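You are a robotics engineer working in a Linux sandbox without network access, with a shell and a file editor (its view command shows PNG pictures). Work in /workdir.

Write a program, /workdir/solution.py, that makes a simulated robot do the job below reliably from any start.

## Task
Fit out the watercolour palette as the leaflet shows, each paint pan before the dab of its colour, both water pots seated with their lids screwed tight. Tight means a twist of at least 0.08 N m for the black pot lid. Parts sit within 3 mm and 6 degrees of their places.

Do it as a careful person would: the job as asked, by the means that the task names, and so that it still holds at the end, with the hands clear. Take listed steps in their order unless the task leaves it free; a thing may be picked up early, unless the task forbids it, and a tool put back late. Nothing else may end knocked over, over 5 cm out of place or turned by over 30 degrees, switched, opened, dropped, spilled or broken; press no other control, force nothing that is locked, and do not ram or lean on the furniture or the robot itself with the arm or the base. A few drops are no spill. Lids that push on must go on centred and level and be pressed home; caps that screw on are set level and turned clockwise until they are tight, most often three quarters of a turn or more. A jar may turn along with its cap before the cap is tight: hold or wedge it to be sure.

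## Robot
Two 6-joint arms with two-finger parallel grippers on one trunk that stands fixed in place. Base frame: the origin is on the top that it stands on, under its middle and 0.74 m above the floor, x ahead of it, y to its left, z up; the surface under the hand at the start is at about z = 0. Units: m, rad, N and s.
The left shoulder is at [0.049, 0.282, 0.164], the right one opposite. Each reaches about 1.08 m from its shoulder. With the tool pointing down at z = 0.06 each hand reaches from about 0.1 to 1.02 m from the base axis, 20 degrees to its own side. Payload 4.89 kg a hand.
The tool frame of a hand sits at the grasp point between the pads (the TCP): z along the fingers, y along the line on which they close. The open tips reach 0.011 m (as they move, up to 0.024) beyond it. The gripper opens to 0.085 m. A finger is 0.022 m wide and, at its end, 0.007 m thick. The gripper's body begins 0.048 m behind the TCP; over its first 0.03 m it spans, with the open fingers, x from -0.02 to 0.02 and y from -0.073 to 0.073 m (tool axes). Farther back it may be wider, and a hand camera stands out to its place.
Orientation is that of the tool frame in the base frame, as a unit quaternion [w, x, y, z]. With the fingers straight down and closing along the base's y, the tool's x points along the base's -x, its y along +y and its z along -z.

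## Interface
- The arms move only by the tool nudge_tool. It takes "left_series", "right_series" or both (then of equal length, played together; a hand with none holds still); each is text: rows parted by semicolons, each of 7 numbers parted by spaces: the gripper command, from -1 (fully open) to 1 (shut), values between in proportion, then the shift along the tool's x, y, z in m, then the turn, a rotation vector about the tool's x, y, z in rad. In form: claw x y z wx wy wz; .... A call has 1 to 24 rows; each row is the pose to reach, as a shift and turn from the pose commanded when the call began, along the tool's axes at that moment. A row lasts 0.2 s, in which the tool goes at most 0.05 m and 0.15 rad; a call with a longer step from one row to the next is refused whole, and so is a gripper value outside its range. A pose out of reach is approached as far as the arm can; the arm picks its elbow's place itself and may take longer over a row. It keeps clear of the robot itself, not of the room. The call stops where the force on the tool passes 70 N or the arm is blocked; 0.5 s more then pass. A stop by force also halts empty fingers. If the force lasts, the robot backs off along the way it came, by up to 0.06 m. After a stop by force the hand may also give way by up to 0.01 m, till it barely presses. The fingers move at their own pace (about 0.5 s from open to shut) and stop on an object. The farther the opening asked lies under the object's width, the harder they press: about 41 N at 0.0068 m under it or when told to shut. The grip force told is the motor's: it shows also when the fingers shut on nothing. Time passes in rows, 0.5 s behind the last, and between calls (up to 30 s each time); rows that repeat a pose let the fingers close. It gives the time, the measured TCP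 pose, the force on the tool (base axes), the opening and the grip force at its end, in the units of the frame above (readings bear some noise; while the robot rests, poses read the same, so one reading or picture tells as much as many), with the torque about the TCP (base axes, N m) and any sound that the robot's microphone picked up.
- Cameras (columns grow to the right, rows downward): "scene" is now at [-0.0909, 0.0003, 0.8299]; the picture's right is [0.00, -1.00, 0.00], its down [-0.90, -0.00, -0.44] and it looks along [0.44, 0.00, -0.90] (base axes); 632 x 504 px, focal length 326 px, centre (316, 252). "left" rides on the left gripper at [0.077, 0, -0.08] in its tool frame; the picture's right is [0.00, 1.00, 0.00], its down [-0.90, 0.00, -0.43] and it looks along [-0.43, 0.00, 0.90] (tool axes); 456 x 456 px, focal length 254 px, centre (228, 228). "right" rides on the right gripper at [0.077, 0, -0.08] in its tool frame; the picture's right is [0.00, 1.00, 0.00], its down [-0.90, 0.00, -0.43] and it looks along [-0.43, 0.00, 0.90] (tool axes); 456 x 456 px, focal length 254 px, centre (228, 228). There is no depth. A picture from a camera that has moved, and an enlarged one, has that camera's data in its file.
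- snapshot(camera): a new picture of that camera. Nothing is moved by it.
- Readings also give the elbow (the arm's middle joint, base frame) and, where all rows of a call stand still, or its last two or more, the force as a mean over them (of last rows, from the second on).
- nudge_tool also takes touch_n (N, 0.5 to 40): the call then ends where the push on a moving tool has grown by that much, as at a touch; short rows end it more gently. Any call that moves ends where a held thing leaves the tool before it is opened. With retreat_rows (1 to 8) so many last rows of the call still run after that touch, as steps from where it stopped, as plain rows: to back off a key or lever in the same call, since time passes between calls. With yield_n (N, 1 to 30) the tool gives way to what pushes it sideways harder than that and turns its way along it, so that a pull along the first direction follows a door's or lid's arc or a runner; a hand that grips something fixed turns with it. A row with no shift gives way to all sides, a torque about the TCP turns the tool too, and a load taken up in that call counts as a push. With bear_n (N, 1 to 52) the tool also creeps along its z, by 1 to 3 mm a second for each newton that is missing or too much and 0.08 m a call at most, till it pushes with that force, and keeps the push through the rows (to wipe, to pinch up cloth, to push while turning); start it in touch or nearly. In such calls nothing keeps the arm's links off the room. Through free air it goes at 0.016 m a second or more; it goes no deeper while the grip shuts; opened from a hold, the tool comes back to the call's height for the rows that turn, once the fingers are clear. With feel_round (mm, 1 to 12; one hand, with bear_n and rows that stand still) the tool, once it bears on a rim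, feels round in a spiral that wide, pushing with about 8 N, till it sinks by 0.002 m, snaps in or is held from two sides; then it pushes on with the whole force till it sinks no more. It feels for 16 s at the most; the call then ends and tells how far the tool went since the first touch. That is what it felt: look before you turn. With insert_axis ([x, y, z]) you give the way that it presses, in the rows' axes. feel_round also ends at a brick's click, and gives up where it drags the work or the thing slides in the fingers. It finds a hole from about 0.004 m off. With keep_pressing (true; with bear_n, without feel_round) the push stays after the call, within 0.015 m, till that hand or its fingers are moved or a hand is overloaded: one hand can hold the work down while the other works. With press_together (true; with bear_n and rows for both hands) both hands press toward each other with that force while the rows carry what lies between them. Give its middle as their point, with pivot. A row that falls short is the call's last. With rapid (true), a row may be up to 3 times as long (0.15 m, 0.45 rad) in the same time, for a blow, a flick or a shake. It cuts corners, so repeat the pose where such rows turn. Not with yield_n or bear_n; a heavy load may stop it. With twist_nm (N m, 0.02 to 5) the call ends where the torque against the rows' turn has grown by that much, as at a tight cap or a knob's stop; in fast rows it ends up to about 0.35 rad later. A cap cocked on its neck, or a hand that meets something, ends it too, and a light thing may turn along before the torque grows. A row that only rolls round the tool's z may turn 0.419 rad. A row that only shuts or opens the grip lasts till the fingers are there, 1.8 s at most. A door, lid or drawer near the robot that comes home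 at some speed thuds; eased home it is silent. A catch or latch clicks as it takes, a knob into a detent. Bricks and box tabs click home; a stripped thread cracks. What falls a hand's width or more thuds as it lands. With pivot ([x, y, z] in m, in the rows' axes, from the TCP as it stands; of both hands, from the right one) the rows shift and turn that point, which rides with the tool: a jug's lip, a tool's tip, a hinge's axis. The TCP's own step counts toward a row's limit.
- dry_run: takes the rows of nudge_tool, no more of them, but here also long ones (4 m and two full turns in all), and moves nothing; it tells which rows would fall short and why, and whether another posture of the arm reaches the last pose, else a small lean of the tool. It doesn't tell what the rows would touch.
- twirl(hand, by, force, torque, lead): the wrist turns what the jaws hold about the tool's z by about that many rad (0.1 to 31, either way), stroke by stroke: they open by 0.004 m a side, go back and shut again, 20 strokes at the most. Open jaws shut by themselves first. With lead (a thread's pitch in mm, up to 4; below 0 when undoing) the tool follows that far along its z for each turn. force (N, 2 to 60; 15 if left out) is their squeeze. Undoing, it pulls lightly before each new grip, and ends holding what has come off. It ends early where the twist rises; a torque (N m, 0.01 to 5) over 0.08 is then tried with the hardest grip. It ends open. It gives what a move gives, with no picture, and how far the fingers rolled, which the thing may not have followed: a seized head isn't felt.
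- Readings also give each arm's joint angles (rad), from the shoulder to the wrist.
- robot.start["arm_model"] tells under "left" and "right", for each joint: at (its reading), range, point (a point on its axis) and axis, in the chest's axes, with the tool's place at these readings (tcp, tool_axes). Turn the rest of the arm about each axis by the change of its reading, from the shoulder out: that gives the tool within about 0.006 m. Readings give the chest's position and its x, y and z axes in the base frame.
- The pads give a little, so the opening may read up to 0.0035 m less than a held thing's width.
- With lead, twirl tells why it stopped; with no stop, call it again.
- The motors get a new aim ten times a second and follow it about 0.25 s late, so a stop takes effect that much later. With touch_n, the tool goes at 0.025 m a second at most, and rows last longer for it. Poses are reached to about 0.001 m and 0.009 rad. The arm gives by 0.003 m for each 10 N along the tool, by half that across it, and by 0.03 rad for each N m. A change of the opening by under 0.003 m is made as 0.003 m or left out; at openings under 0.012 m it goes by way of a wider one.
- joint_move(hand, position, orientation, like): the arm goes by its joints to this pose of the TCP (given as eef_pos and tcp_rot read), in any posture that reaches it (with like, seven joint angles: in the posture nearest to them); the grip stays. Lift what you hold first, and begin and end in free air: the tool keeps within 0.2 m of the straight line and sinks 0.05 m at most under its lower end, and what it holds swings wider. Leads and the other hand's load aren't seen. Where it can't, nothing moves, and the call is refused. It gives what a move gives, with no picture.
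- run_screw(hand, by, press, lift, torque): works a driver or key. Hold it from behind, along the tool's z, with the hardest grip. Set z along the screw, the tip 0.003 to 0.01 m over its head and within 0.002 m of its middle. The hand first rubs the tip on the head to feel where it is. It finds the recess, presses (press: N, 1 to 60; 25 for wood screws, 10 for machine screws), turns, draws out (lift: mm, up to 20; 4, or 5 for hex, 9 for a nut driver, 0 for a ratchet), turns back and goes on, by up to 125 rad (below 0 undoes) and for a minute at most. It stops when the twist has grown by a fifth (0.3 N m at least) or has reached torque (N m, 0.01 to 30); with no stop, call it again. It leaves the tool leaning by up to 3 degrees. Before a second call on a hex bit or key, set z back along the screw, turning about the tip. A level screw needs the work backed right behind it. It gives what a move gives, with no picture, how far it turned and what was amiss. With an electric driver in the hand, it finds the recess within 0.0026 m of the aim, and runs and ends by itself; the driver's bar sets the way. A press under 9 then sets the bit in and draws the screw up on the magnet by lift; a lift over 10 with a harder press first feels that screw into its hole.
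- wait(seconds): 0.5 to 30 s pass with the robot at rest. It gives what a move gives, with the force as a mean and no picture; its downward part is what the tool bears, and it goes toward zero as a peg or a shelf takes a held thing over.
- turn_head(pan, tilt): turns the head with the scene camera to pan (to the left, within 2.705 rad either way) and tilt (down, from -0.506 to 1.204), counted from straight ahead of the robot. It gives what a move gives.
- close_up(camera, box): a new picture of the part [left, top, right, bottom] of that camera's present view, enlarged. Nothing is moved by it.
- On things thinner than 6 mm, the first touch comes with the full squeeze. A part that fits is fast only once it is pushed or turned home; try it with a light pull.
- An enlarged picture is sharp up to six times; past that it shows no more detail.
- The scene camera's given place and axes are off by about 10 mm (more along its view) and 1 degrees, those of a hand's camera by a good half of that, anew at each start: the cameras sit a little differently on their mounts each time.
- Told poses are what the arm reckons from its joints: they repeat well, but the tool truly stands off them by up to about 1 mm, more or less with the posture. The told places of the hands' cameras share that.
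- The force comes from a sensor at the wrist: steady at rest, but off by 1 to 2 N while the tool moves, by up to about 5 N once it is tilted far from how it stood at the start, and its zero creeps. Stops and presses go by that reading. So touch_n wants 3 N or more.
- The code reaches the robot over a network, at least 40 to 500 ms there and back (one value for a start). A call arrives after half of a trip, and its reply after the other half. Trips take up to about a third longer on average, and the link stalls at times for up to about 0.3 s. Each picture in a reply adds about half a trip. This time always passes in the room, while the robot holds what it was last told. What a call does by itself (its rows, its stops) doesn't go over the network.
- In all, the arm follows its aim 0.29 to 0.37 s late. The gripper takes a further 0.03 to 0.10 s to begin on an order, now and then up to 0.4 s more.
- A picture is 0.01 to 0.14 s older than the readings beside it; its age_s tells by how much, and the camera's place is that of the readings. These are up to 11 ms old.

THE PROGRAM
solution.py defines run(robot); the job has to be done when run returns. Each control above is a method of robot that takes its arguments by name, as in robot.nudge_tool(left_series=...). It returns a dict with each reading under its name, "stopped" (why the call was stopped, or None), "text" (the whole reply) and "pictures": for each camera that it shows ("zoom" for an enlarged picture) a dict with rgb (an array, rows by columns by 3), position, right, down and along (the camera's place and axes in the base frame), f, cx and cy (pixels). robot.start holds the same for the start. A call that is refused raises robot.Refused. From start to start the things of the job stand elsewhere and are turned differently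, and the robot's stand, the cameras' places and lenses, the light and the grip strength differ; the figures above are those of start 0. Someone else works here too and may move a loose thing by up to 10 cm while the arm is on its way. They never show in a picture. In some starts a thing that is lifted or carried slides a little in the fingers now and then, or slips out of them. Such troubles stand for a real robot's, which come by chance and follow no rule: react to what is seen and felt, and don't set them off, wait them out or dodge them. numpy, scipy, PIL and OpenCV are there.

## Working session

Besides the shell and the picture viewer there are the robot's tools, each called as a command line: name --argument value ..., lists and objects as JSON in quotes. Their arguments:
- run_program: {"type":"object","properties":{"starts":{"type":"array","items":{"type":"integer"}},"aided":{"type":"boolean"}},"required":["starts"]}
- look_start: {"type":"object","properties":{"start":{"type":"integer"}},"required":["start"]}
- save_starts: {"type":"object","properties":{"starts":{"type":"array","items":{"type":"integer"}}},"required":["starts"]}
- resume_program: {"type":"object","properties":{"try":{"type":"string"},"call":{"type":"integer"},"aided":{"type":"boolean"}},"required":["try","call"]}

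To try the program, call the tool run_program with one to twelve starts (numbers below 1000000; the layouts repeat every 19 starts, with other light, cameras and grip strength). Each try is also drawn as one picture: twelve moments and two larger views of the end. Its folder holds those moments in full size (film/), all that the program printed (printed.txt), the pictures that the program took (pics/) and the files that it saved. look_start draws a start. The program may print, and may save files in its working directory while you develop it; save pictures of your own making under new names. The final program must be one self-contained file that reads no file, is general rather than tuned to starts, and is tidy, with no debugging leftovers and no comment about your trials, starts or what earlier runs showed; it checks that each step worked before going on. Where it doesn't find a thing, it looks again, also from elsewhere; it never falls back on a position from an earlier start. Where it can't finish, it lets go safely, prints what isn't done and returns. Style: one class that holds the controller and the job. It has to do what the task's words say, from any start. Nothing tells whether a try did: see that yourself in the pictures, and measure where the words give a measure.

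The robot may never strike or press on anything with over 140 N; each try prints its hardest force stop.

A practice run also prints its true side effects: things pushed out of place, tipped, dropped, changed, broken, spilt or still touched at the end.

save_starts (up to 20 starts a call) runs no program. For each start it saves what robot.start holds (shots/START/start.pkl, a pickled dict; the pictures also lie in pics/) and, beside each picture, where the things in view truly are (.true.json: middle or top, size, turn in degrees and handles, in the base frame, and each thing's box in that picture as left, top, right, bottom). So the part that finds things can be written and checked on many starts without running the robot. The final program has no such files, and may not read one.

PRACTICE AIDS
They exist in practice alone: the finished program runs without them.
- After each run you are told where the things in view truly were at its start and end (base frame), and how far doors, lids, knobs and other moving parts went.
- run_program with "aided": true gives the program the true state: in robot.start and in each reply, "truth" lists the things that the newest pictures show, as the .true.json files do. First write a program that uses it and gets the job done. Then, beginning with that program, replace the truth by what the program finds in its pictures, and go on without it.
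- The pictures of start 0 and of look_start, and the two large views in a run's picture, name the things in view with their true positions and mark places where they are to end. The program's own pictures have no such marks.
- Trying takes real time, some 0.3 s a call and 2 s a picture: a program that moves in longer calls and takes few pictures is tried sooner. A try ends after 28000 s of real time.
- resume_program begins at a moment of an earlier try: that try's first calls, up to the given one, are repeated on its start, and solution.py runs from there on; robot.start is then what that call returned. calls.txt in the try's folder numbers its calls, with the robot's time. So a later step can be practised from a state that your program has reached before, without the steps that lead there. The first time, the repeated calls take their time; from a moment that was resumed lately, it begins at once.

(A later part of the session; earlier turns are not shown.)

```bash
cd /workdir; cat src/60_handle.py src/70_job.py
```

```text
    # ----------------------------------------------------------------- handling

    @staticmethod
    def straight(start, end, step):
        """Rows along a short straight way."""
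        turning = turn_vector(end[:3, :3] @ start[:3, :3].T)
        count = int(max(np.linalg.norm((end - start)[:3, 3]) / step, np.linalg.norm(turning) / 0.12)) + 1
        shares = np.arange(1, count + 1) / count
        return [frame(start[:3, 3] + share * (end - start)[:3, 3], turn(share * turning) @ start[:3, :3]) for share in shares]

    @staticmethod
    def upward(tool):
        """The steepest way up that keeps between the fingers what is between them."""
        return unit(Z - tool[:3, 1] * tool[2, 1])

    def rise(self, hand):
        start = self.aim[hand]
        clear = shifted(start, 0.012 * self.upward(start))
        self.play(hand, self.straight(start, clear, 0.007) + self.straight(clear, shifted(start, HOVER * self.upward(start)), 0.018))

    def descend(self, hand, goal, up):
        """Goes over a pose and down to it, or to a touch. Returns how far short of the pose it ended."""
        above = shifted(goal, max((self.aim[hand] - goal)[:3, 3] @ up, 0) * up)
        self.play(hand, self.straight(self.aim[hand], above, 0.02) + self.straight(above, goal, 0.005), touch_n=5)
        return (self.measured(hand) - goal)[:3, 3] @ up

    def set_fingers(self, hand, opening):
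        self.play(hand, [self.aim[hand]] * 2, max(opening, 0))

    def holds(self, hand, width):
        return width - 0.004 < self.reading[f"{hand}_gripper_width"] < width + 0.002

    def close_view(self, hand, kind, pose, margin):
        """An enlarged picture of a part and a margin around it."""
        return self.photo(hand, carry(pose, grid([-1, 1], [-1, 1], [-1, 1]) * (SIZE[kind] / 2 + margin)))

    def look_again(self, hand, part):
        """Checks from close by that a part is about where it was, and notes where exactly."""
        self.settle(hand)
        kind, reach = part.kind, 0.012
        views, model = [self.hide_fingers(self.close_view(hand, kind, part.pose, reach))], self.showing(kind, part.pose)
        yaws = [0] if kind in ROUND and part.pose[2, 2] > 0.99 else span(0.3, 0.1)
        guesses = [frame(part.pose[:3, 3], turn(yaw * Z) @ part.pose[:3, :3]) for yaw in yaws]
        guesses = self.search(model[::2], guesses, grid(span(reach, 0.0015), span(reach, 0.0015), [0]), views, 0.001)
        in_pocket = kind in POCKETED and self.over_palette(part.pose[:3, 3])
        leeway = [0.005, 0.005, 0.002, 0.15, 0.15, 0.2] if in_pocket else [0.005, 0.005, 0.0005, 0.015, 0.015, 0.2]
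        guesses = [part.pose] + guesses[:2]
        if kind == "lid" and abs(part.pose[2, 2]) > 0.7:
            guesses += [guess @ TURNED_OVER for guess in guesses]
        if in_pocket and kind == "pan":
            guesses += [shifted(part.pose, 0.002 * Z) @ frame(NONE, turn(0.26 * axis)) for axis in (X, -X, Y, -Y)]
        poses = [self.fit(model, pose, views, (0.002, 0.002, 0.0015, 0.001, 0.0006), leeway) for pose in guesses]
        best = max((self.judged(kind, pose, views) for pose in poses), key=lambda sighting: sighting.evidence)
        if best.agreement < (0.85 if in_pocket and kind == "pan" else 0.6) or best.evidence < 0.08:
            return False
        if kind == "pan" and best.pose[2, 2] > 0.7 and not part.tints + best.tints:
            return False
        part.pose = self.aligned(kind, best.pose, part.pose)
        part.tints += best.tints
        return True

    def pick(self, part, move, slot):
        """Takes a part for a slot as planned. Returns whether the hand holds it; if not, what is known of it is brought up to date."""
        hand, planned, known = move.hand, part.pose @ move.grip, bool(part.tints)
        if not self.go(hand, shifted(planned, HOVER * self.upward(planned)), move.width + GRIP_PLAY):
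            self.failures.append((hand, planned))
            return False
        if not self.look_again(hand, part) and part.doubts < 2:
            part.doubts += 1
            self.survey_about(part)
            return False
        tool = part.pose @ move.grip
        if np.any(np.greater(gap(tool, planned), (0.004, 0.1))) or bool(part.tints) != known or self.part_for(slot) is not part:
            return False
        if not self.in_reach(hand, [tool], move.width + GRIP_PLAY):
            self.failures.append((hand, tool))
            return False
        if self.descend(hand, tool, self.upward(tool)) < 0.003:
            self.set_fingers(hand, move.width - SQUEEZE)
            if self.holds(hand, move.width):
                self.load = SimpleNamespace(hand=hand, part=part, grip=move.grip, width=move.width, setbacks=0)
                self.rise(hand)
                return self.still_held()
            self.set_fingers(hand, move.width + GRIP_PLAY)
        self.rise(hand)
        self.failures.append((hand, tool))
        self.phantoms.append(part.pose)
        self.forget(part)
        self.survey_about(part)
        return False

    def still_held(self):
        """Whether the hand still holds its load. If it has slipped out, looks where it went."""
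        load = self.load
        if self.holds(load.hand, load.width):
            return True
        self.settle(load.hand)
        if self.reading[f"{load.hand}_gripper_width"] > max(load.width - SQUEEZE, 0) + 0.003:
            self.let_go()
        else:
            load.part.pose, self.load = self.aim[load.hand] @ inverse(load.grip), None
            self.forget(load.part)
            self.survey_about(load.part)
        return False

    def look_in_hand(self):
        """Measures how the held part sits between the fingers. Returns whether it could.

        One view tells little about distance, so a slide along the fingers is believed sooner than one across them.
        """
        load, kind = self.load, self.load.part.kind
        view = self.close_view(load.hand, kind, self.aim[load.hand] @ inverse(load.grip), 0.01)
        view.opening = load.width + 0.004
        views, model, axes = [self.hide_fingers(view)], self.models[kind], view.tool[:3, :3]
        expected = view.tool @ inverse(load.grip)
        pitched = [frame(expected[:3, 3], turn(pitch * axes[:, 1]) @ expected[:3, :3]) for pitch in span(0.48, 0.06)]
        poses, scores = [], []
        for sideways, handicap in ((0, 0), (0.01, 0.12)):
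            shifts = grid(span(sideways, 0.001), [0], span(0.01, 0.001)) @ axes.T
            leeway = [0.0001 + 0.3 * sideways, 0.001, 0.002, 0.015, 0.08, 0.015]
            for guess in [expected] + self.search(model[::2], pitched, shifts, views, 0.0007)[:2]:
                poses.append(self.fit(model, guess, views, (0.0015, 0.001, 0.0006, 0.0004), leeway, axes))
                scores.append(self.agreement(model, poses[-1], views, 0.0004) - handicap + 0.04 * (guess is expected))
        if max(scores) < 0.4:
            return False
        load.grip = inverse(self.aligned(kind, poses[np.argmax(scores)], expected)) @ view.tool
        return True

    def look_at_palette(self, hand):
        """Measures the palette's pose from where the hand stands. Returns whether it was about where it was thought."""
        view, parts = self.hide_fingers(self.photo(hand)), self.parts
        if self.load:
            parts = self.others(self.load.part) + [SimpleNamespace(kind=self.load.part.kind, pose=view.tool @ inverse(self.load.grip))]
        return self.follow_palette(hand, self.without([view], parts))

    def push_down(self, hand, **options):
        self.play(hand, [self.aim[hand]] * 5, bear_n=SEATING_PUSH, insert_axis=(-self.aim[hand][2, :3]).tolist(), **options)
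        self.settle(hand)

    def press_in(self, hand, tool, rim):
        """Lowers the load to where it bears, and feels for its pocket if that is on the rim. Returns whether it got down to the pose."""
        if self.descend(hand, shifted(tool, 0.013 * Z), Z) > 0.003:
            return False
        self.settle(hand)
        self.descend(hand, shifted(tool, -0.003 * Z), Z)
        if rim:
            self.push_down(hand)
            if (self.measured(hand) - tool)[2, 3] > rim:
                self.push_down(hand, feel_round=3)
        return (self.measured(hand) - tool)[2, 3] < (max(rim, 0.0025) if rim else REST_FLOOR / 2)

    def release(self):
        """Opens the fingers and takes the hand up. Returns the pose that the part was let go in."""
        hand, pose = self.load.hand, self.measured(self.load.hand) @ inverse(self.load.grip)
        self.load = None
        self.set_fingers(hand, self.reading[f"{hand}_gripper_width"] + GRIP_PLAY)
        self.rise(hand)
        return pose

    def put(self, move):
        """Brings the load to the goal of a move and checks how it sits. After a setback it is still held."""
        load, part, palette = self.load, self.load.part, self.palette
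        hand, bottom = load.hand, carry(move.goal, self.outline(part.kind))[:, 2].min()
        there = self.go(hand, shifted(move.goal @ load.grip, max(TALLEST_PART + 0.008 - bottom, 0.022) * Z))
        if not self.still_held():
            return
        load.setbacks += 1
        if not there:
            self.failures.append((hand, move.goal @ load.grip))
            return
        self.settle(hand)
        before = load.grip
        self.look_in_hand()
        if move.slot and not self.look_at_palette(hand):
            return
        if np.any(np.greater(gap(load.grip, before), (0.005, 0.12))) and load.setbacks < 3:
            return
        goal = self.palette @ inverse(palette) @ move.goal if move.slot else move.goal
        seated = self.press_in(hand, goal @ load.grip, move.slot and RIM_HEIGHT.get(part.kind))
        if not self.still_held():
            return
        if move.slot and not seated:
            self.rise(hand)
            return
        goal = shifted(goal, (self.release() - goal)[:3, 3] * (1, 1, 0))
        part.pose, part.doubts = goal if move.slot else self.come_to_rest(part.kind, goal), 0
        if not self.look_again(hand, part):
            self.forget(part)
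            self.survey_about(part)
        elif move.slot:
            self.look_at_palette(hand)

    def let_go(self):
        """Sets the load down gently, at a free spot if the hand can get there."""
        hand, part = self.load.hand, self.load.part
        for spot in self.free_spots(part, self.aim[hand][:3, 3]):
            if self.go(hand, frame(spot + 0.11 * Z, self.aim[hand][:3, :3])):
                break
        self.descend(hand, shifted(self.aim[hand], -self.aim[hand][2, 3] * Z), Z)
        self.failures.append((hand, self.aim[hand]))
        part.pose = self.release()
        self.forget(part)
        self.survey_about(part)

    # ----------------------------------------------------------------- the lids

    def plan_stroke(self, lid, slot):
        """A hand and the tool pose from which it can best turn a lid through one stroke, or None."""
        around, width = self.surroundings(self.others(lid, slot.base.part)), SIZE["lid"][0]
        position = np.r_[lid.pose[:2, 3], self.landing_of(slot)[2, 3] - GRIP_DEPTHS["lid"][0] + self.tip_length(width)]
        angles = np.arange(0, STROKE + LAST_STEP * LAST_STEPS + 0.2, 0.2)
        for hand in sorted(SIDE, key=self.parked.get):
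            starts = [frame(position, spin @ DOWN) for spin in spins(360, 20)]
            strokes = [np.array([self.rolled(start, angle) for angle in angles]) for start in starts]
            costs = [self.hardship(hand, stroke, width, around).sum() for stroke in strokes]
            for best in np.argsort(costs)[:6]:
                if np.isfinite(costs[best]) and self.go(hand, shifted(starts[best], HOVER * Z), width + GRIP_PLAY):
                    if self.in_reach(hand, strokes[best], width):
                        return hand, starts[best]
        return None

    @staticmethod
    def rolled(tool, angle):
        return tool @ frame(NONE, turn(angle * Z))

    def tighten(self, hand, zero):
        """Turns on in small steps while the twist rises. Returns whether it rose far enough."""
        for step in range(LAST_STEPS):
            self.play(hand, [self.rolled(self.aim[hand], LAST_STEP)] * 2)
            twist = self.reading[f"{hand}_ft_torque"][2] - zero
            if twist > TIGHT_TWIST:
                return True
            if step > 2 and twist < 0.035:
                break
        return False

    def screw(self, lid, slot):
        """Screws down a lid that rests on its pot. Returns whether it is down and tight; if not, it is left loose."""
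        found = self.plan_stroke(lid, slot)
        if not found:
            return False
        (hand, start), width = found, SIZE["lid"][0]
        self.settle(hand)
        first, tight = start[2, 3], False
        for _ in range(int(1.6 * THREAD_TRAVEL / THREAD_PITCH * 2 * np.pi / STROKE) + 1):
            if self.descend(hand, start, Z) > 0.003:
                break
            zero = self.reading[f"{hand}_ft_torque"][2]
            self.set_fingers(hand, width - SQUEEZE)
            if not self.holds(hand, width):
                break
            level = self.measured(hand)[2, 3]
            rows = [self.rolled(self.aim[hand], angle) for angle in np.arange(1, STROKE / STROKE_ROW + 1) * STROKE_ROW]
            stopped = self.play(hand, rows, bear_n=4, twist_nm=0.05)
            self.aim[hand] = self.measured(hand)
            if stopped or self.reading[f"{hand}_ft_torque"][2] - zero > 0.05:
                tight = self.tighten(hand, zero)
            start = shifted(start, (self.measured(hand)[2, 3] - level) * Z)
            if tight:
                break
            self.set_fingers(hand, width + GRIP_PLAY)
            self.play(hand, self.straight(self.measured(hand), shifted(start, 0.001 * Z), 0.01))
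            self.settle(hand)
        done = tight and first - start[2, 3] > THREAD_TRAVEL - 0.002
        if not done and (tight or first - start[2, 3] > 0.001):
            self.unscrew(hand)
        self.set_fingers(hand, width + GRIP_PLAY)
        self.rise(hand)
        return done

    def unscrew(self, hand):
        turns = THREAD_TRAVEL / THREAD_PITCH + 0.2
        self.reading.update(self.robot.twirl(hand=hand, by=-2 * np.pi * turns, force=20, lead=-1000 * THREAD_PITCH))
        self.aim[hand] = self.measured(hand)

    # ------------------------------------------------------------------ the job

    @staticmethod
    def mismatch(part, slot):
        """How unlike a pan's paint and a dab are.

        Hue counts more than brightness, which sheen changes. The measure levels off, so that one misread colour displaces no others.
        """
        if not part.tints:
            return 1
        paint, dab = (tint / max(tint.max(), 1) for tint in (np.median(part.tints, axis=0), np.median(slot.tints, axis=0)))
        return np.log1p(np.sum((paint - dab - 0.67 * np.mean(paint - dab)) ** 2) / 0.02)

    def part_for(self, slot):
        """The loose part that belongs in a slot, or first of all a pan whose paint has yet to be seen."""
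        loose = [part for part in self.parts if part.kind == slot.kind and part.colour == slot.colour and not self.slot_of(part)]
        if slot.kind != "pan" or not loose:
            return min(loose, key=lambda part: gap(part.pose, self.place_of(slot))[0], default=None)
        unseen = [part for part in loose if not part.tints]
        if unseen and slot is self.slots[0] and slot.tries < MOST_TRIES - 5:
            return unseen[0]
        empty = [other for other in self.slots if other.kind == "pan" and not other.part]
        costs = [[self.mismatch(part, other) for part in loose] for other in empty]
        return next((loose[column] for row, column in zip(*linear_sum_assignment(costs)) if empty[row] is slot), None)

    def advance(self, slot):
        """Takes the next step toward filling a slot."""
        if slot.kind in self.missing():
            self.search_table(slot.kind)
        part = self.load.part if self.load else self.part_for(slot)
        if part is None:
            slot.tries = MOST_TRIES
            return
        if not self.load and self.near(part.kind, part.pose, self.landing_of(slot), 1.5 if part.kind == "lid" else 1):
            if not slot.loose or self.screw(part, slot):
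                part.pose = self.aligned(part.kind, self.place_of(slot), part.pose)
                slot.part, slot.loose, self.failures = part, False, []
                return
        move = self.plan(part, slot)
        if move and (self.load or self.pick(part, move, slot)):
            self.put(move)
        elif not move and self.load:
            self.let_go()
        elif not move:
            self.failures = []
            slot.tries, slot.blocked = slot.tries + 2, slot.blocked + 1
            self.survey_about(part)

    def next_slot(self):
        """The first slot in the leaflet's order that is still to be filled. One whose part is hemmed in waits for the others of its kind."""
        empty = [slot for slot in self.slots if not slot.part and slot.tries < MOST_TRIES and (not slot.base or slot.base.part)]
        return min((slot for slot in empty if slot.kind == empty[0].kind), key=lambda slot: slot.blocked // 2, default=None)

    def fill_slots(self):
        """Works through the empty slots, with a limited number of tries for each."""
        self.stock = dict(STOCK)
        for slot in self.slots:
            slot.tries = slot.blocked = 0
        while slot := self.next_slot():
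            slot.tries += 1
            self.advance(slot)
            if self.load and (slot.tries >= MOST_TRIES or self.load.setbacks >= MOST_SETBACKS):
                self.let_go()

    def work(self):
        if not any(self.find_furnishings(pan, tilt) for pan, tilt in ((0, 1.1), (0.15, 1.0), (-0.15, 1.2))):
            self.slots = []
            return
        self.survey_mat("right", ("pot", "lid", "dish", "brush"))
        self.survey_mat("left", ("pan",))
        for _ in range(ROUNDS):
            self.fill_slots()
            self.survey(self.palette[:3, 3], 0.18)
            if all(slot.part for slot in self.slots):
                return

    def finish(self):
        """Takes the hands clear and tells how far the job got."""
        if self.load:
            self.let_go()
        if not self.slots:
            print("Not done: the palette was not found.")
            return
        for hand in SIDE:
            if not self.parked[hand] and not self.park(hand):
                self.rise(hand)
        undone = [slot.name for slot in self.slots if not slot.part]
        print(f"Not done: {', '.join(undone)}." if undone else "The palette is fitted out.")


def run(robot):
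    job = PaletteJob(robot)
    try:
        job.work()
    except robot.Refused as refusal:
        print(f"The robot refused a call: {refusal}")
    finally:
        job.finish()
```

```bash
cd /workdir; cat src/20_motion.py; cat src/30_setup.py
```

```text
    # ------------------------------------------------------------------- motion

    def measured(self, hand):
        w, x, y, z = self.reading[f"{hand}_tcp_rot"]
        return frame(self.reading[f"{hand}_eef_pos"], Rotation.from_quat([x, y, z, w]).as_matrix())

    @staticmethod
    def tip_length(opening):
        """How far the finger tips reach beyond the grasp point."""
        return np.sqrt(0.0575 ** 2 - (opening / 2 - 0.0055) ** 2) - 0.033

    def series(self, hand, poses, opening):
        """The poses as the text of a call, with turns that count on past half a circle."""
        claw, rows, turned = np.clip(1 - 2 * opening / FULL_OPENING, -1, 1), [], NONE
        for step in (inverse(self.aim[hand]) @ pose for pose in poses):
            short = turn_vector(step[:3, :3])
            turned = min(short, short - 2 * np.pi * unit(short), key=lambda vector: np.linalg.norm(vector - turned))
            rows.append(np.r_[claw, step[:3, 3], turned])
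        return {f"{hand}_series": ";".join(" ".join(f"{value:.5f}" for value in row) for row in rows)}

    def play(self, hand, poses, opening=None, **options):
        """Runs the hand through the poses, one a row. Returns why it was stopped, or None."""
        if opening is not None:
            self.opening[hand] = opening
        poses = list(poses)
        while poses:
            rows = MAX_ROWS
            while max(np.linalg.norm(turn_vector(self.aim[hand][:3, :3].T @ pose[:3, :3])) for pose in poses[:rows]) > 3.0:
                rows -= 1
            now, poses = poses[:rows], poses[rows:]
            reply = self.robot.nudge_tool(**self.series(hand, now, self.opening[hand]), **options)
            self.reading.update(reply)
            short = np.linalg.norm(self.measured(hand)[:3, 3] - now[-1][:3, 3]) > 0.01
            if reply["stopped"] or short:
                self.aim[hand] = self.measured(hand)
                return reply["stopped"] or "fell short"
            self.aim[hand] = now[-1]
        return None

    def settle(self, hand):
        """Waits until the hand stands still, and counts further moves from where it then is."""
        for _ in range(6):
            before = self.measured(hand)
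            self.reading.update(self.robot.wait(seconds=0.5))
            if np.abs(self.measured(hand) - before)[:3].max(0) @ (0.1, 0.1, 0.1, 1) < 0.0008:
                break
        self.aim[hand] = self.measured(hand)

    @staticmethod
    def posture(hand, poses):
        """How the arm stands at a pose, or at each of many, and whether it gets there. Its joints count from its base."""
        side, across, axis = SIDE[hand], poses[..., :3, 0], poses[..., :3, 2]
        wrist = poses[..., :3, 3] - HAND_LENGTH * axis - ARM_BASE * (1, side, 1)
        distance = np.hypot(wrist[..., 0], wrist[..., 1])
        heading = np.arctan2(wrist[..., 1], wrist[..., 0]) + side * np.arcsin(WRIST_OFFSET / np.maximum(distance, WRIST_OFFSET))
        ahead = np.stack([np.cos(heading), np.sin(heading), 0 * heading], -1)
        link = unit(np.cross(axis, np.cross(Z, ahead)))
        joint = wrist - WRIST_LINK * link
        out, up = (joint * ahead).sum(-1), joint[..., 2]
        bend = np.arccos(np.clip((out ** 2 + up ** 2 - UPPER_ARM ** 2 - FOREARM ** 2) / (2 * UPPER_ARM * FOREARM), -1, 1))
        lean = (np.arctan2(out, up) - np.arctan2(FOREARM * np.sin(bend), UPPER_ARM + FOREARM * np.cos(bend)))[..., None]
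        roll = np.arctan2((np.cross(link, across) * axis).sum(-1), -(link * across).sum(-1))
        fine = (distance > WRIST_OFFSET + 0.03) & (0.32 < bend) & (bend < ELBOW_LIMIT) & (np.abs(roll) < ROLL_LIMIT)
        return SimpleNamespace(heading=heading, roll=roll, fine=fine, inward=side * np.cross(ahead, Z), joint=joint, wrist=wrist,
                               elbow=UPPER_ARM * (np.sin(lean) * ahead + np.cos(lean) * Z))

    def limbs(self, hand, poses, opening):
        """The rods that make up an arm from its foot to its finger tips, each as two ends and a radius."""
        arm, base = self.posture(hand, poses), ARM_BASE * (1, SIDE[hand], 1)
        inward, elbow, joint = arm.inward, arm.elbow, arm.joint
        links = [(-0.164 * Z, -0.125 * Z, 0.0755), (-0.1 * Z, 0.02 * Z, 0.06), (0.038 * inward, 0.158 * inward, 0.06),
                 (0.138 * inward, 0.138 * inward + 0.94 * elbow, 0.05), (elbow + 0.027 * inward, elbow + 0.147 * inward, 0.055),
                 (elbow + 0.007 * inward, joint - 0.127 * inward, 0.038), (joint - 0.147 * inward, joint - 0.007 * inward, 0.04),
                 (joint, arm.wrist, 0.04)]
        crossbars = [(0.072, 0, -0.106, 0.01), (0, 0.037 + 0.27 * opening, -0.062, 0.006),
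                     (0, opening / 2 + 0.008, 0, -0.002), (0, opening / 2 + 0.002, 0.026, -0.015)]
        gripper = [(-0.26 * Z, -0.088 * Z, 0.042)] + [((x, -y, z), (x, y, z), radius) for x, y, z, radius in crossbars]
        return ([(base + start, base + end, radius) for start, end, radius in links]
                + [(poses[..., :3, :] @ np.r_[start, 1], poses[..., :3, :] @ np.r_[end, 1], radius) for start, end, radius in gripper])

    def elbow_room(self, hand, poses, opening):
        """For each pose, the arm's spare room toward itself, the mast, the other arm where it is parked, and the walls."""
        own = self.limbs(hand, poses, opening)
        rods = own + MAST + self.limbs(OTHER[hand], frame(PARKING[OTHER[hand]], DOWN), FULL_OPENING)
        starts, ends = (np.stack(np.broadcast_arrays(*(rod[k] for rod in rods)), 1).astype(np.float32) for k in (0, 1))
        radii, spans = np.float32([rod[2] for rod in rods]), ends - starts
        room = np.full(len(poses), np.inf)
        for index in range(3, len(own)):
            apart = np.r_[:min(index - 2, 6), len(own):len(rods)]
            points = starts[:, [index]] + np.float32(span(0.5, 0.25) + 0.5)[:, None] * spans[:, [index]]
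            gaps = rod_distances(points, starts[:, apart], spans[:, apart]) - radii[apart] - SELF_MARGIN
            walls = [(wall.level - points @ wall.outward).min(1) for wall in self.walls]
            room = np.minimum(room, np.min([gaps.min((1, 2))] + walls, axis=0) - radii[index])
        return room

    def bearing(self, hand, pose):
        """The tool's lean and its yaw, the latter counted the way that the wrist can turn."""
        lean = swing(-Z, pose[:3, 2])
        upright = turn(-lean) @ pose[:3, :3] @ DOWN
        yaw = np.arctan2(upright[1, 0], upright[0, 0])
        posture = self.posture(hand, pose)
        near = posture.heading + posture.roll
        return np.r_[lean, near + wrap(yaw - near)]

    def glide(self, hand, start, end, step=ROW_SHIFT):
        """The rows of an eased move that keeps the wrist away from the arm's own base."""
        bearings = self.bearing(hand, start), self.bearing(hand, end)
        base = ARM_BASE * (1, SIDE[hand], 1)

        def wrist_offset(pose):
            return (pose[:3, 3] - HAND_LENGTH * pose[:3, 2] - base) * (1, 1, 0)

        nearest = min(np.linalg.norm(wrist_offset(start)), np.linalg.norm(wrist_offset(end)), 0.3)

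        def at(share):
            bearing = bearings[0] + share * (bearings[1] - bearings[0])
            pose = frame(start[:3, 3] + share * (end[:3, 3] - start[:3, 3]), turn(bearing[:3]) @ turn(bearing[3] * Z) @ DOWN)
            offset = wrist_offset(pose)
            return shifted(pose, unit(offset) * max(0, nearest - np.linalg.norm(offset)))

        rows = max(np.linalg.norm(end[:3, 3] - start[:3, 3]) / step, np.linalg.norm(bearings[1] - bearings[0]) / ROW_TURN)
        for count in itertools.count(int(rows) + 1):
            paces = np.ones(count + 1)
            paces[[0, -1]] = 0.5
            poses = [start] + [at(share) for share in np.cumsum(paces) / paces.sum()]
            moves = [inverse(before) @ after for before, after in zip(poses, poses[1:])]
            if all(np.linalg.norm(move[:3, 3]) < 0.049 and np.trace(move[:3, :3]) > 1 + 2 * np.cos(0.147) for move in moves):
                return poses[1:]

    def in_reach(self, hand, poses, opening):
        """Asks the robot whether the arm can follow the poses without meeting the robot itself."""
        picks = np.unique(np.linspace(0, len(poses) - 1, min(len(poses), MAX_ROWS)).round().astype(int))
        try:
            reply = self.robot.dry_run(**self.series(hand, [poses[k] for k in picks], opening))
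        except self.robot.Refused:
            return False
        return "fall short" not in reply["text"]

    # ------------------------------------------------------------------ the room

    @staticmethod
    def outline(kind):
        """Points whose hull is a part's solid."""
        half = SIZE[kind] / 2
        if kind in ROUND:
            return np.vstack([edge_oval(z * Z, half[0], 16)[:, :3] for z in (-half[2], half[2])])
        return grid([-1, 1], [-1, 1], [-1, 1]) * half

    @staticmethod
    def filling(kind):
        """Points spread through a part's box."""
        return grid(*(span(half, min(half, 0.012)) for half in SIZE[kind] / 2))

    @staticmethod
    def cells(points):
        return np.clip(((points[..., :2] - MAP_CORNER.astype(np.float32)) / MAP_CELL).astype(np.int32), 0, np.array(MAP_SHAPE) - 1)

    def height_map(self, parts):
        """The heights of the furnishings and of the given parts."""
        heights = np.zeros(MAP_SHAPE, np.float32)

        def block(points):
            cells = self.cells(points)
            low, high = cells.min(0), cells.max(0) + 1
            patch = np.zeros(high - low, np.float32)
            cv2.fillConvexPoly(patch, cv2.convexHull((cells - low)[:, ::-1].astype(np.int32)), float(points[:, 2].max()))
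            area = heights[low[0]:high[0], low[1]:high[1]]
            np.maximum(area, patch, out=area)

        def slab(pose, x, y, length, width, top):
            block(carry(pose, grid([x - length / 2, x + length / 2], [y - width / 2, y + width / 2], [top])))

        for x, y, radius, top in ROBOT_FEET:
            block(edge_oval((x, y, top), radius, 16)[:, :3])
        for mat in self.mats.values():
            slab(mat, 0, 0, *MAT_SIZE, 0)
        slab(self.palette, 0, 0, *PALETTE_SIZE, 0)
        rests = self.cradles + [self.palette @ frame((x, y, 0)) for x, y in BRUSH_PLACES.values()]
        for rest, way in itertools.product(rests, (-1, 1)):
            slab(rest, way * REST_OFFSET, 0, 0.008, 0.020, REST_TOP)
        depth, top = LEAFLET_SLOPE * np.sin(LEAFLET_LEAN), LEAFLET_SLOPE * np.cos(LEAFLET_LEAN)
        for share in np.linspace(0, 1, 21):
            slab(self.leaflet, depth, 0, 2 * depth * (1 - share) + 0.02, LEAFLET_WIDTH + 0.02, share * top + 0.015)
        for wall in self.walls:
            slab(frame(wall.level * wall.outward, turn(swing(X, wall.outward))), 0.1, 0, 0.2, 1.8, 2.0)
        for part in parts:
            block(carry(part.pose, self.outline(part.kind)))
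        return heights

    def others(self, *parts):
        return [other for other in self.parts if all(other is not part for part in parts)]

    def hand_points(self, opening):
        """Points on the fingers, and points on the rest of the hand, in the tool's frame."""
        half, tip = opening / 2, self.tip_length(opening)
        fingers = [grid(span(0.011, 0.0055), half + np.array([0, 0.004, 0.0075]), tip - np.array([0, 0.007, 0.015, 0.024]))]
        body = [grid(span(0.014, 0.014), half + np.array([0, 0.007, 0.014]), [tip - 0.032]),
                grid(span(0.015, 0.015), half + np.array([0, 0.014, 0.028]), [tip - 0.044]),
                grid(span(0.02, 0.02), [0, 0.02, 0.04, 0.056, 0.073], [-0.048, -0.078]),
                grid([0.04, 0.06, 0.08, 0.098], [0, 0.024], [-0.068, -0.09, -0.115])]
        body += [edge_oval(z * Z, radius, 12)[:, :3] for z, radius in ((-0.08, 0.04), (-0.13, 0.042), (-0.18, 0.045), (-0.24, 0.06), (-0.29, 0.05))]
        return [np.vstack([points, points * (1, -1, 1)]) for points in (np.vstack(fingers), np.vstack(body))]

    def headroom(self, heights, poses, points):
        """For each pose, how far the points that ride on the tool stay above the height map at the least."""
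        poses = np.asarray(poses, np.float32).reshape(-1, 4, 4)
        world = points.astype(np.float32) @ poses[:, :3, :3].transpose(0, 2, 1) + poses[:, None, :3, 3]
        cells = self.cells(world)
        return (world[..., 2] - heights[cells[..., 0], cells[..., 1]]).min(1)

    @staticmethod
    def widened(heights, margin):
        size = 2 * int(round(margin / MAP_CELL)) + 1
        return cv2.dilate(heights, cv2.getStructuringElement(cv2.MORPH_ELLIPSE, (size, size)))

    @staticmethod
    def stopovers(hand, start, goal):
        """Lists of poses to pass through between two poses, the lowest first: straight over, or round by a roomy spot."""
        low = min(start[2, 3], goal[2, 3])
        for lift in (0, 0.01, 0.02, 0.03, 0.045, 0.07, 0.11, 0.17, 0.3):
            raised = [shifted(pose, max(0, low + lift - pose[2, 3]) * Z) for pose in (start, goal)]
            yield raised
            for detour, spot in itertools.product((0.06, 0.14, 0.3), ROOMY_SPOTS * (1, SIDE[hand], 1)):
                pulls = [(spot - pose[:3, 3]) * (1, 1, 0) for pose in raised]
                aside = [shifted(pose, unit(pull) * min(np.linalg.norm(pull), detour)) for pose, pull in zip(raised, pulls)]
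                yield [raised[0], *aside, raised[1]]
                if lift:
                    yield aside

    def routes(self, hand, start, goal, opening, heights, points):
        """Ways up, across and down to the goal that clear the height map, the walls and the robot."""
        heights = self.widened(heights, 0.008)
        if np.linalg.norm((goal - start)[:2, 3]) > 0.03:
            heights = np.maximum(heights, TALLEST_PART)
        ends = min(self.headroom(heights, [start, goal], points).min(), 0.005) - 0.002
        tightest = min(self.elbow_room(hand, np.array([start, goal]), opening).min(), 0.004) - 0.002
        for stops in self.stopovers(hand, start, goal):
            legs, clearances = list(zip([start] + stops, stops + [goal])), [ends] + [0.005] * (len(stops) - 1) + [ends]
            if all(self.headroom(heights, self.glide(hand, *leg, step=0.012), points).min() > least for leg, least in zip(legs, clearances)):
                poses = np.array([pose for leg in legs if not np.allclose(*leg) for pose in self.glide(hand, *leg)] + [goal])
                if self.posture(hand, poses).fine.all() and self.elbow_room(hand, poses, opening).min() > tightest:
                    yield poses

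    def go(self, hand, goal, opening=None):
        """Takes the hand, with what it holds, to a pose through free air. Returns whether it got there."""
        opening = self.opening[hand] if opening is None else opening
        if not self.posture(hand, goal).fine or self.elbow_room(hand, goal[None], opening)[0] < 0:
            return False
        if not self.parked[OTHER[hand]] and not self.park(OTHER[hand]):
            return False
        return self.travel(hand, goal, opening)

    def travel(self, hand, goal, opening):
        points = self.hand_points(opening) + self.hand_points(self.reading[f"{hand}_gripper_width"])
        if self.load is not None:
            points.append(carry(inverse(self.load.grip), self.filling(self.load.part.kind)))
        heights = self.height_map(self.others(self.load and self.load.part))
        for poses in itertools.islice(self.routes(hand, self.aim[hand], goal, opening, heights, np.vstack(points)), 9):
            if self.in_reach(hand, poses, opening):
                self.parked[hand] = False
                return self.play(hand, poses, opening) is None
        return False

    def park(self, hand):
        self.parked[hand] = self.travel(hand, frame(PARKING[hand], DOWN), self.opening[hand])
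        return self.parked[hand]

    # ---------------------------------------------------------- finding the scene

    def clear_the_view(self):
        """Raises both hands over everything on the table and sets them aside."""
        for hand in SIDE:
            start, aside = self.aim[hand], frame(PARKING[hand], DOWN)
            raised = shifted(start, max(0, aside[2, 3] - start[2, 3]) * Z)
            self.parked[hand] = self.play(hand, self.glide(hand, start, raised) + self.glide(hand, raised, aside)) is None

    def overview(self):
        """The scene camera's whole view, and an enlarged one of the work."""
        whole = self.photo("scene")
        self.head_camera = whole.told
        return whole, self.photo("scene", grid([0.1, 0.6], [-0.5, 0.56], [0]))

    def find_palette(self, view):
        """The palette's pose as a view of the scene camera has it, and how well it fits.

        Its outline and its two strips each look the same when turned half round, so these turns are tried too.
        """
        model, found = self.models["palette"], []
        turns = [np.eye(4)] + [frame(2 * middle, turn(np.pi * Z)) for middle in (NONE, np.mean(STRIP_PLACES, axis=0))]
        boards = self.find_flat("board", np.array([0.32, 0.03, PALETTE_TOP]), (0.2, 0.26), np.radians(range(0, 360, 4)), [view])
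        for guess in (board @ half_turn for board, _ in boards[:4] for half_turn in turns):
            ray = unit(guess[:3, 3] - view.pose[:3, 3])
            shifts = grid(span(0.068, 0.004), span(0.068, 0.004), span(0.036, 0.018)) @ np.array([X, Y, ray])
            for pose in self.search(model[::2], [guess @ frame(NONE, turn(yaw * Z)) for yaw in span(0.06, 0.03)], shifts, [view], 0.002)[:3]:
                pose = self.fit(model, pose, [view], (0.005, 0.004, 0.003, 0.002, 0.0015), [1, 1, 0.02, 0.02, 0.02, 1])
                found.append((pose, self.agreement(self.models["pockets"], pose, [view], 0.001)))
            if max(score for _, score in found) > 0.82:
                break
        return max(found, key=lambda entry: entry[1])

    @staticmethod
    def levelled(pose, height):
        return frame((*pose[:2, 3], height), turn(np.arctan2(pose[1, 0], pose[0, 0]) * Z))

    def look_from(self, hand, eye, target):
        """The tool pose that has the camera at the eye and the target clear of the fingers."""
        rotation = turn(swing(DOWN @ unit(np.array([-0.17, 0, 1])), unit(target - eye))) @ DOWN
        return frame(eye - rotation @ inverse(self.mount[hand])[:3, 3], rotation)

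    def sight_palette(self, view):
        """The palette's pose as one view of a hand's camera has it, and how well it fits."""
        model = self.models["palette"]
        guesses = [self.palette @ frame(NONE, turn(yaw * Z)) for yaw in span(0.08, 0.02)]
        best = self.search(model, guesses, grid(span(0.054, 0.003), span(0.054, 0.003), span(0.008, 0.008)), [view], 0.002)[0]
        poses = [self.fit(model, best @ frame(columns * PAN_PITCH * X), [view], (0.005, 0.004, 0.003, 0.002, 0.0015, 0.001),
                          [1, 1, 1, 0.03, 0.03, 1]) for columns in (-1, 0, 1)]
        scores = [self.agreement(model, pose, [view], 0.001) for pose in poses]
        return poses[np.argmax(scores)], max(scores)

    def calibrate(self, hand):
        """Finds how a hand's camera sits on its mount, from views of the palette. Returns these views."""
        middle, views, sightings = self.palette[:3, 3], [], []
        for yaw, offset, height in ((-1.0, (0.0, 0.06), 0.24), (-0.3, (-0.03, -0.07), 0.16), (0.4, (0.03, 0.07), 0.17),
                                    (1.1, (0.0, -0.06), 0.24), (0.7, (0.0, 0.0), 0.28), (-0.6, (0.0, 0.0), 0.28)):
            rotation = turn(-SIDE[hand] * (yaw + 0.4) * Z) @ DOWN
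            if len(views) < 4 and self.go(hand, frame(middle + rotation @ (-0.02 - offset[0], offset[1], -height), rotation), FULL_OPENING):
                self.settle(hand)
                view = self.hide_fingers(self.photo(hand))
                pose, score = self.sight_palette(view)
                if score > 0.8:
                    views.append(view)
                    sightings.append(inverse(view.pose) @ pose)
        if len(views) < 3:
            return []
        correction, palette = self.solve_mount(views, sightings)
        if max(gap(view.told @ correction @ seen, palette)[0] for view, seen in zip(views, sightings)) > 0.004:
            return []
        self.correction[hand], self.palette = correction, palette
        for view, seen in zip(views, sightings):
            view.pose = self.palette @ inverse(seen)
            self.hide_fingers(view)
        return views

    def solve_mount(self, views, sightings):
        """The camera's correction and the palette's pose that make all sightings of it agree."""
        corners = grid([-0.12, 0.12], [-0.09, 0.09], [0])

        def unpack(values):
            return frame(values[:3], turn(values[3:6])), self.palette @ frame((*values[6:8], 0), turn(values[8] * Z))

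        def misses(values):
            correction, palette = unpack(values)
            errors = [carry(view.told @ correction @ seen, corners) - carry(palette, corners) for view, seen in zip(views, sightings)]
            return np.r_[np.ravel(errors) / 0.0005, values[:3] / 0.008, values[3:6] / 0.012]

        return unpack(least_squares(misses, np.zeros(9), x_scale=1e-3, loss="soft_l1", f_scale=2).x)

    def find_furnishings(self, pan, tilt):
        """Finds the palette with its dabs, the leaflet's stand, the two mats and the walls. Returns whether it did."""
        self.clear_the_view()
        self.reading.update(self.robot.turn_head(pan=pan, tilt=tilt))
        whole, view = self.overview()
        seen, score = self.find_palette(view)
        if score < 0.62:
            return False
        self.palette = self.levelled(seen, PALETTE_TOP)
        self.leaflet, _ = self.find_flat("leaflet", np.array([0.56, 0.04, 0]), (0.15, 0.25), span(0.5, 0.035), [whole])[0]
        self.make_slots(self.calibrate("left"))
        if any(slot.kind == "pan" and not slot.tints for slot in self.slots) or not self.calibrate("right"):
            return False
        self.correction["scene"] = inverse(view.told) @ self.palette @ inverse(seen) @ view.pose
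        for picture in (whole, view):
            picture.pose = picture.told @ self.correction["scene"]
        self.leaflet = self.fit(self.models["leaflet"], self.leaflet, [whole], (0.025, 0.015, 0.008, 0.004), LEVEL)
        for hand, side in SIDE.items():
            middle = np.array([0.33, self.palette[1, 3] + side * 0.33, MAT_TOP])
            self.mats[hand], _ = self.find_flat("mat", middle, (0.1, 0.1), span(0.5, 0.035), [view], 0.02)[0]
        table, score = self.find_flat("table", np.array([0.33, 0.03, 0]), (0.1, 0.15), span(0.1, 0.02), [whole])[0]
        self.walls = [SimpleNamespace(outward=table[:3, :3] @ side, level=table[:3, 3] @ table[:3, :3] @ side + half - WALL_MARGIN)
                      for side, half in zip(WALL_SIDES, np.divide(TABLE_SIZE, 2))]
        return score > 0.25

    def make_slots(self, views):
        """Lists the places on the palette in the leaflet's order, each pan's with the colour of its dab."""
        def add(name, kind, x, y, bottom, tints=None, colour=None, base=None):
            self.slots.append(SimpleNamespace(name=name, kind=kind, place=frame((x, y, bottom + SIZE[kind][2] / 2)),
                                              tints=tints, colour=colour, base=base, loose=kind == "lid", part=None, tries=0, blocked=0))

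        self.slots = []
        dab, strip = grid(span(0.006, 0.002), span(0.002, 0.001), [0]), grid([-0.0135, 0.0135], [-0.004, -0.003, 0.003, 0.004], [0])
        for number, (x, y) in enumerate(PAN_PLACES):
            tints = self.tints(views, self.palette @ frame((x, y + DAB_OFFSET, 0)), dab, strip)
            add(f"paint pan {number + 1}", "pan", x, y, -SEAT_DEPTH["pan"], tints=tints)
        for number, (x, y) in enumerate(POT_PLACES):
            add(f"water pot {number + 1}", "pot", x, y, -SEAT_DEPTH["pot"])
        for pot in self.slots[-2:]:
            add(f"lid of {pot.name}", "lid", *pot.place[:2, 3], POT_BODY - SEAT_DEPTH["pot"], base=pot)
        for colour, (x, y) in BRUSH_PLACES.items():
            add(f"{colour} brush", "brush", x, y, -SEAT_DEPTH["brush"], colour=colour)
        for number, (x, y) in enumerate(DISH_PLACES):
            add(f"mixing dish {number + 1}", "dish", x, y, -SEAT_DEPTH["dish"])

    def move_palette(self, pose):
        """Notes a new pose of the palette, and with it of the parts that sit in it."""
        for slot in self.slots:
            if slot.part:
                slot.part.pose = pose @ inverse(self.palette) @ slot.part.pose
        self.palette = pose

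    def follow_palette(self, hand, views):
        """Notes where the views show the palette. Where they miss it, looks for it afresh and returns False."""
        model = self.models["pockets"]
        if len(self.support(model, self.palette, views)) < 45 * len(views):
            return True
        guesses = [self.palette @ frame(NONE, turn(yaw * Z)) for yaw in span(0.06, 0.02)]
        guesses = [self.palette, self.search(model, guesses, grid(span(0.014, 0.002), span(0.014, 0.002), [0]), views, 0.0012)[0]]
        leeway = [0.005, 0.005, 0.0005, 0.002, 0.002, 0.01]
        poses = [self.fit(model, guess, views, (0.003, 0.002, 0.0015, 0.001, 0.0007), leeway) for guess in guesses]
        scores = np.array([self.agreement(model, pose, views, 0.0007) for pose in poses])
        if scores.max() > 0.55:
            self.move_palette(self.levelled(poses[np.argmax(scores - (0, 0.08))], PALETTE_TOP))
            return True
        self.park(hand)
        pose, score = self.find_palette(self.without(self.overview()[1:], self.others(self.load and self.load.part))[0])
        if score > 0.4:
            self.move_palette(self.levelled(pose, PALETTE_TOP))
        return False
```

```bash
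cd /workdir; cat dev/off.py dev/n4.py dev/inj.py dev/rec.py dev/build.sh
```

```text
"""offline helpers: build the class from src, load recorded runs"""
import glob, json, pickle, os, sys, time
import numpy as np, cv2
from PIL import Image
np.set_printoptions(suppress=True, precision=4, linewidth=200)
_src = ''.join(open(f).read() for f in sorted(glob.glob('/workdir/src/*.py')))
open('/tmp/sol_off.py','w').write(_src)
exec(compile(_src, '/tmp/sol_off.py', 'exec'), globals())
class Fake:
    class Refused(Exception): pass
    def __init__(s, start): s.start = start
def load(run):
    d = pickle.load(open(f'{run}/rec.pkl','rb'))
    job = PaletteJob(Fake(d['start']))
    return d, job
def pic(path):
    j = json.load(open(path.replace('.png','.json')))
    j['rgb'] = np.array(Image.open(path).convert('RGB'))
    return j
def draw(job, view, items, scale=1):
    im = np.clip(view.image,0,255).astype(np.uint8).copy()
    if scale != 1: im = cv2.resize(im, None, fx=scale, fy=scale, interpolation=cv2.INTER_CUBIC)
    for model, pose, col in items:
        e, px, al = job.edges_in_sight(view, posed(model, pose))
        for p in px: cv2.circle(im, tuple(((p+0.5)*scale-0.5).round().astype(int).tolist()), 1, col, -1)
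    return im
def show(im, path='/tmp/v.png'):
    Image.fromarray(im).save(path)
RUNS = {s: (glob.glob(f'/workdir/runs/010_start{s}') or glob.glob(f'/workdir/runs/009_start{s}') or glob.glob(f'/workdir/runs/008_start{s}'))[0] for s in range(19)}
def truth_of(d):
    out = []
    for r in [d['start']] + [r for _,_,r in d['log'] if isinstance(r, dict)]:
        for t in r.get('truth', []):
            if ('board' in t['name'] or 'leaflet' in t['name']): continue
            if not any(o['name']==t['name'] and np.linalg.norm(np.subtract(o['centre'], t['centre']))<0.01 for o in out): out.append(t)
    return out
def survey(s):
    d, job = load(RUNS[s])
    job.palette, job.mats, job.leaflet, job.correction = d['palette'], d['mats'], d['leaflet'], d['correction']
    views = {}
    for hand in SIDE:
        views[hand] = []
        for v in d['views'][hand]:
            v = dict(v); im = cv2.imdecode(v.pop('rgb'), 1).astype(np.float32)
            n = im.shape[0]//2
            def jj(a, b, ax):
                g = np.median((a.take(-3, ax)+1)/(b.take(2, ax)+1)); m=(1+g)/2
                return np.concatenate([a/m, b*g/m], ax).astype(np.float32)
            im = jj(jj(im[:n,:n], im[:n,n:], 1), jj(im[n:,:n], im[n:,n:], 1), 0)
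            view = SimpleNamespace(**v, image=im, fields={}, clear=np.ones(im.shape[:2], np.float32))
            views[hand].append(job.hide_fingers(view))
    return job, views, truth_of(d)
def dbg_views(run):
    d, job = load(run); out=[]
    for v in d['dbg']:
        v = dict(v); im = cv2.imdecode(v.pop('rgb'), 1).astype(np.float32); cl = cv2.imdecode(v.pop('clear'), 0).astype(np.float32)
        out.append(SimpleNamespace(**v, image=im, clear=cl, fields={}))
    for k in ('mats','palette','leaflet','correction'): setattr(job, k, d.get(k))
    return d, job, out
def sheet(ims, cols, size=456):
    ims=[cv2.resize(im,(size,size),interpolation=cv2.INTER_AREA) for im in ims]
    while len(ims)%cols: ims.append(ims[0]*0)
    show(np.vstack([np.hstack(ims[i:i+cols]) for i in range(0,len(ims),cols)]))
def some_views(run, lo, hi, tag='stock', n=3):
    d, job = load(run); out=[]
    for v in d['dbg']:
        if lo < v['call'] <= hi and v['tag']==tag and len(out)<n:
            v = dict(v); im = cv2.imdecode(v.pop('rgb'), 1).astype(np.float32); cl = cv2.imdecode(v.pop('clear'), 0).astype(np.float32)
            out.append(SimpleNamespace(**v, image=im, clear=cl, fields={}))
    for k in ('mats','palette','leaflet','correction','cradles'): setattr(job, k, d.get(k))
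    return job, out
exec(open('/workdir/dev/off.py').read())
def state(job, items):
    job.make_slots([]); job.parts=[]
    for k,p in items:
        part=SimpleNamespace(kind=k,pose=p,sure=True,colour=None,tints=[],evidence=0.3); job.parts.append(part)
        for s in job.slots:
            if s.kind==k and not s.part and np.linalg.norm((job.place_of(s)-p)[:3,3])<0.012: s.part=part; break
def middle_of(vs):
    out=[]
    for v in vs:
        r=v.pose[:3,:3]@np.r_[(np.array(v.image.shape[1::-1])/2-v.centre)/v.focal,1]; out.append(v.pose[:3,3]+r*((0.009-v.pose[2,3])/r[2]))
    return np.mean(out,0)
if __name__=='__main__':
  for lo in (601,628,695,762,850):
    job, vs = some_views('runs/031_start165', lo, 1e9); state(job, vs[0].items)
    for kind in ('lid','pan','dish','pot'):
        t=time.time(); f=job.find_parts(vs, middle_of(vs), 0.2, {kind:1})
        print(lo,kind,[(p.kind,(p.pose[:3,3]*1000).round(1),round(p.pose[2,2],2),round(p.agreement,2),round(p.evidence,2)) for p in f],round(time.time()-t,1))

# ---- dev fault injection: let a carried part go at a random row
_R = np.random.default_rng(); _S.drops = {}
_P = dict(pan=0.12, pot=0.3, lid=0.4, brush=0.5, dish=0.25)
@_wrap('play')
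def _(job, f, hand, poses, opening=None, **k):
    load = job.load
    if load and not k and len(poses) > 6 and opening is not None and _R.random() < _P[load.part.kind] and _S.drops.get(load.part.kind, 0) < 2 and np.linalg.norm((poses[-1] - poses[0])[:2, 3]) > 0.1:
        _S.drops[load.part.kind] = _S.drops.get(load.part.kind, 0) + 1
        poses = list(poses)[:18]; n = int(_R.integers(len(poses) // 2 if load.part.kind == "pan" else 1, len(poses)))
        poses = poses[:n + 3]
        (key, text), = job.series(hand, poses, opening).items(); rows = [r.split() for r in text.split(';')]
        for r in rows[n:]: r[0] = f"{np.clip(1 - 2 * (load.width + 0.008) / FULL_OPENING, -1, 1):.4f}"
        _log(job, f"INJECT {load.part.kind} at {poses[n][:3, 3] * 1000} row {n}"); print('inject', load.part.kind)
        try:
            job.reading.update(job.robot.nudge_tool(**{key: ';'.join(' '.join(r) for r in rows)}))
        except job.robot.Refused:
            return f(hand, poses, opening)
        job.aim[hand] = job.measured(hand)
        f(hand, [job.aim[hand]] * 2, opening)
        return "left the tool"
    return f(hand, poses, opening, **k)


# ---- dev recorder
import pickle as _pickle, time as _time
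_CAP = 2200
class _Rec:
    def __init__(s, robot):
        s._r = robot; s.start = robot.start; s.Refused = robot.Refused; s.log = []; s.views = []
    def __getattr__(s, name):
        def call(**kw):
            if len(s.log) > _CAP: raise RuntimeError('dev cap on calls')
            try:
                r = getattr(s._r, name)(**kw)
            except s.Refused as e:
                s.log.append((name, kw, 'REFUSED ' + str(e))); print('DBG refused', name, e); raise
            q = dict(r)
            if 'pictures' in q: q['pictures'] = {k: {a: b for a, b in v.items() if a != 'rgb'} for k, v in q['pictures'].items()}
            s.log.append((name, kw, q))
            return r
        return call
    def save(s, **extra):
        _pickle.dump(dict(start=s.start, log=s.log, dbg=s.views, **extra), open('rec.pkl', 'wb'))
#!/bin/bash
cd /workdir
if [ "$1" = final ]; then cat src/*.py > solution.py; else cat src/*.py dev/rec.py dev/x2.py $2 > solution.py; fi
python -c "import py_compile; py_compile.compile('solution.py', doraise=True)" && wc -l solution.py
```

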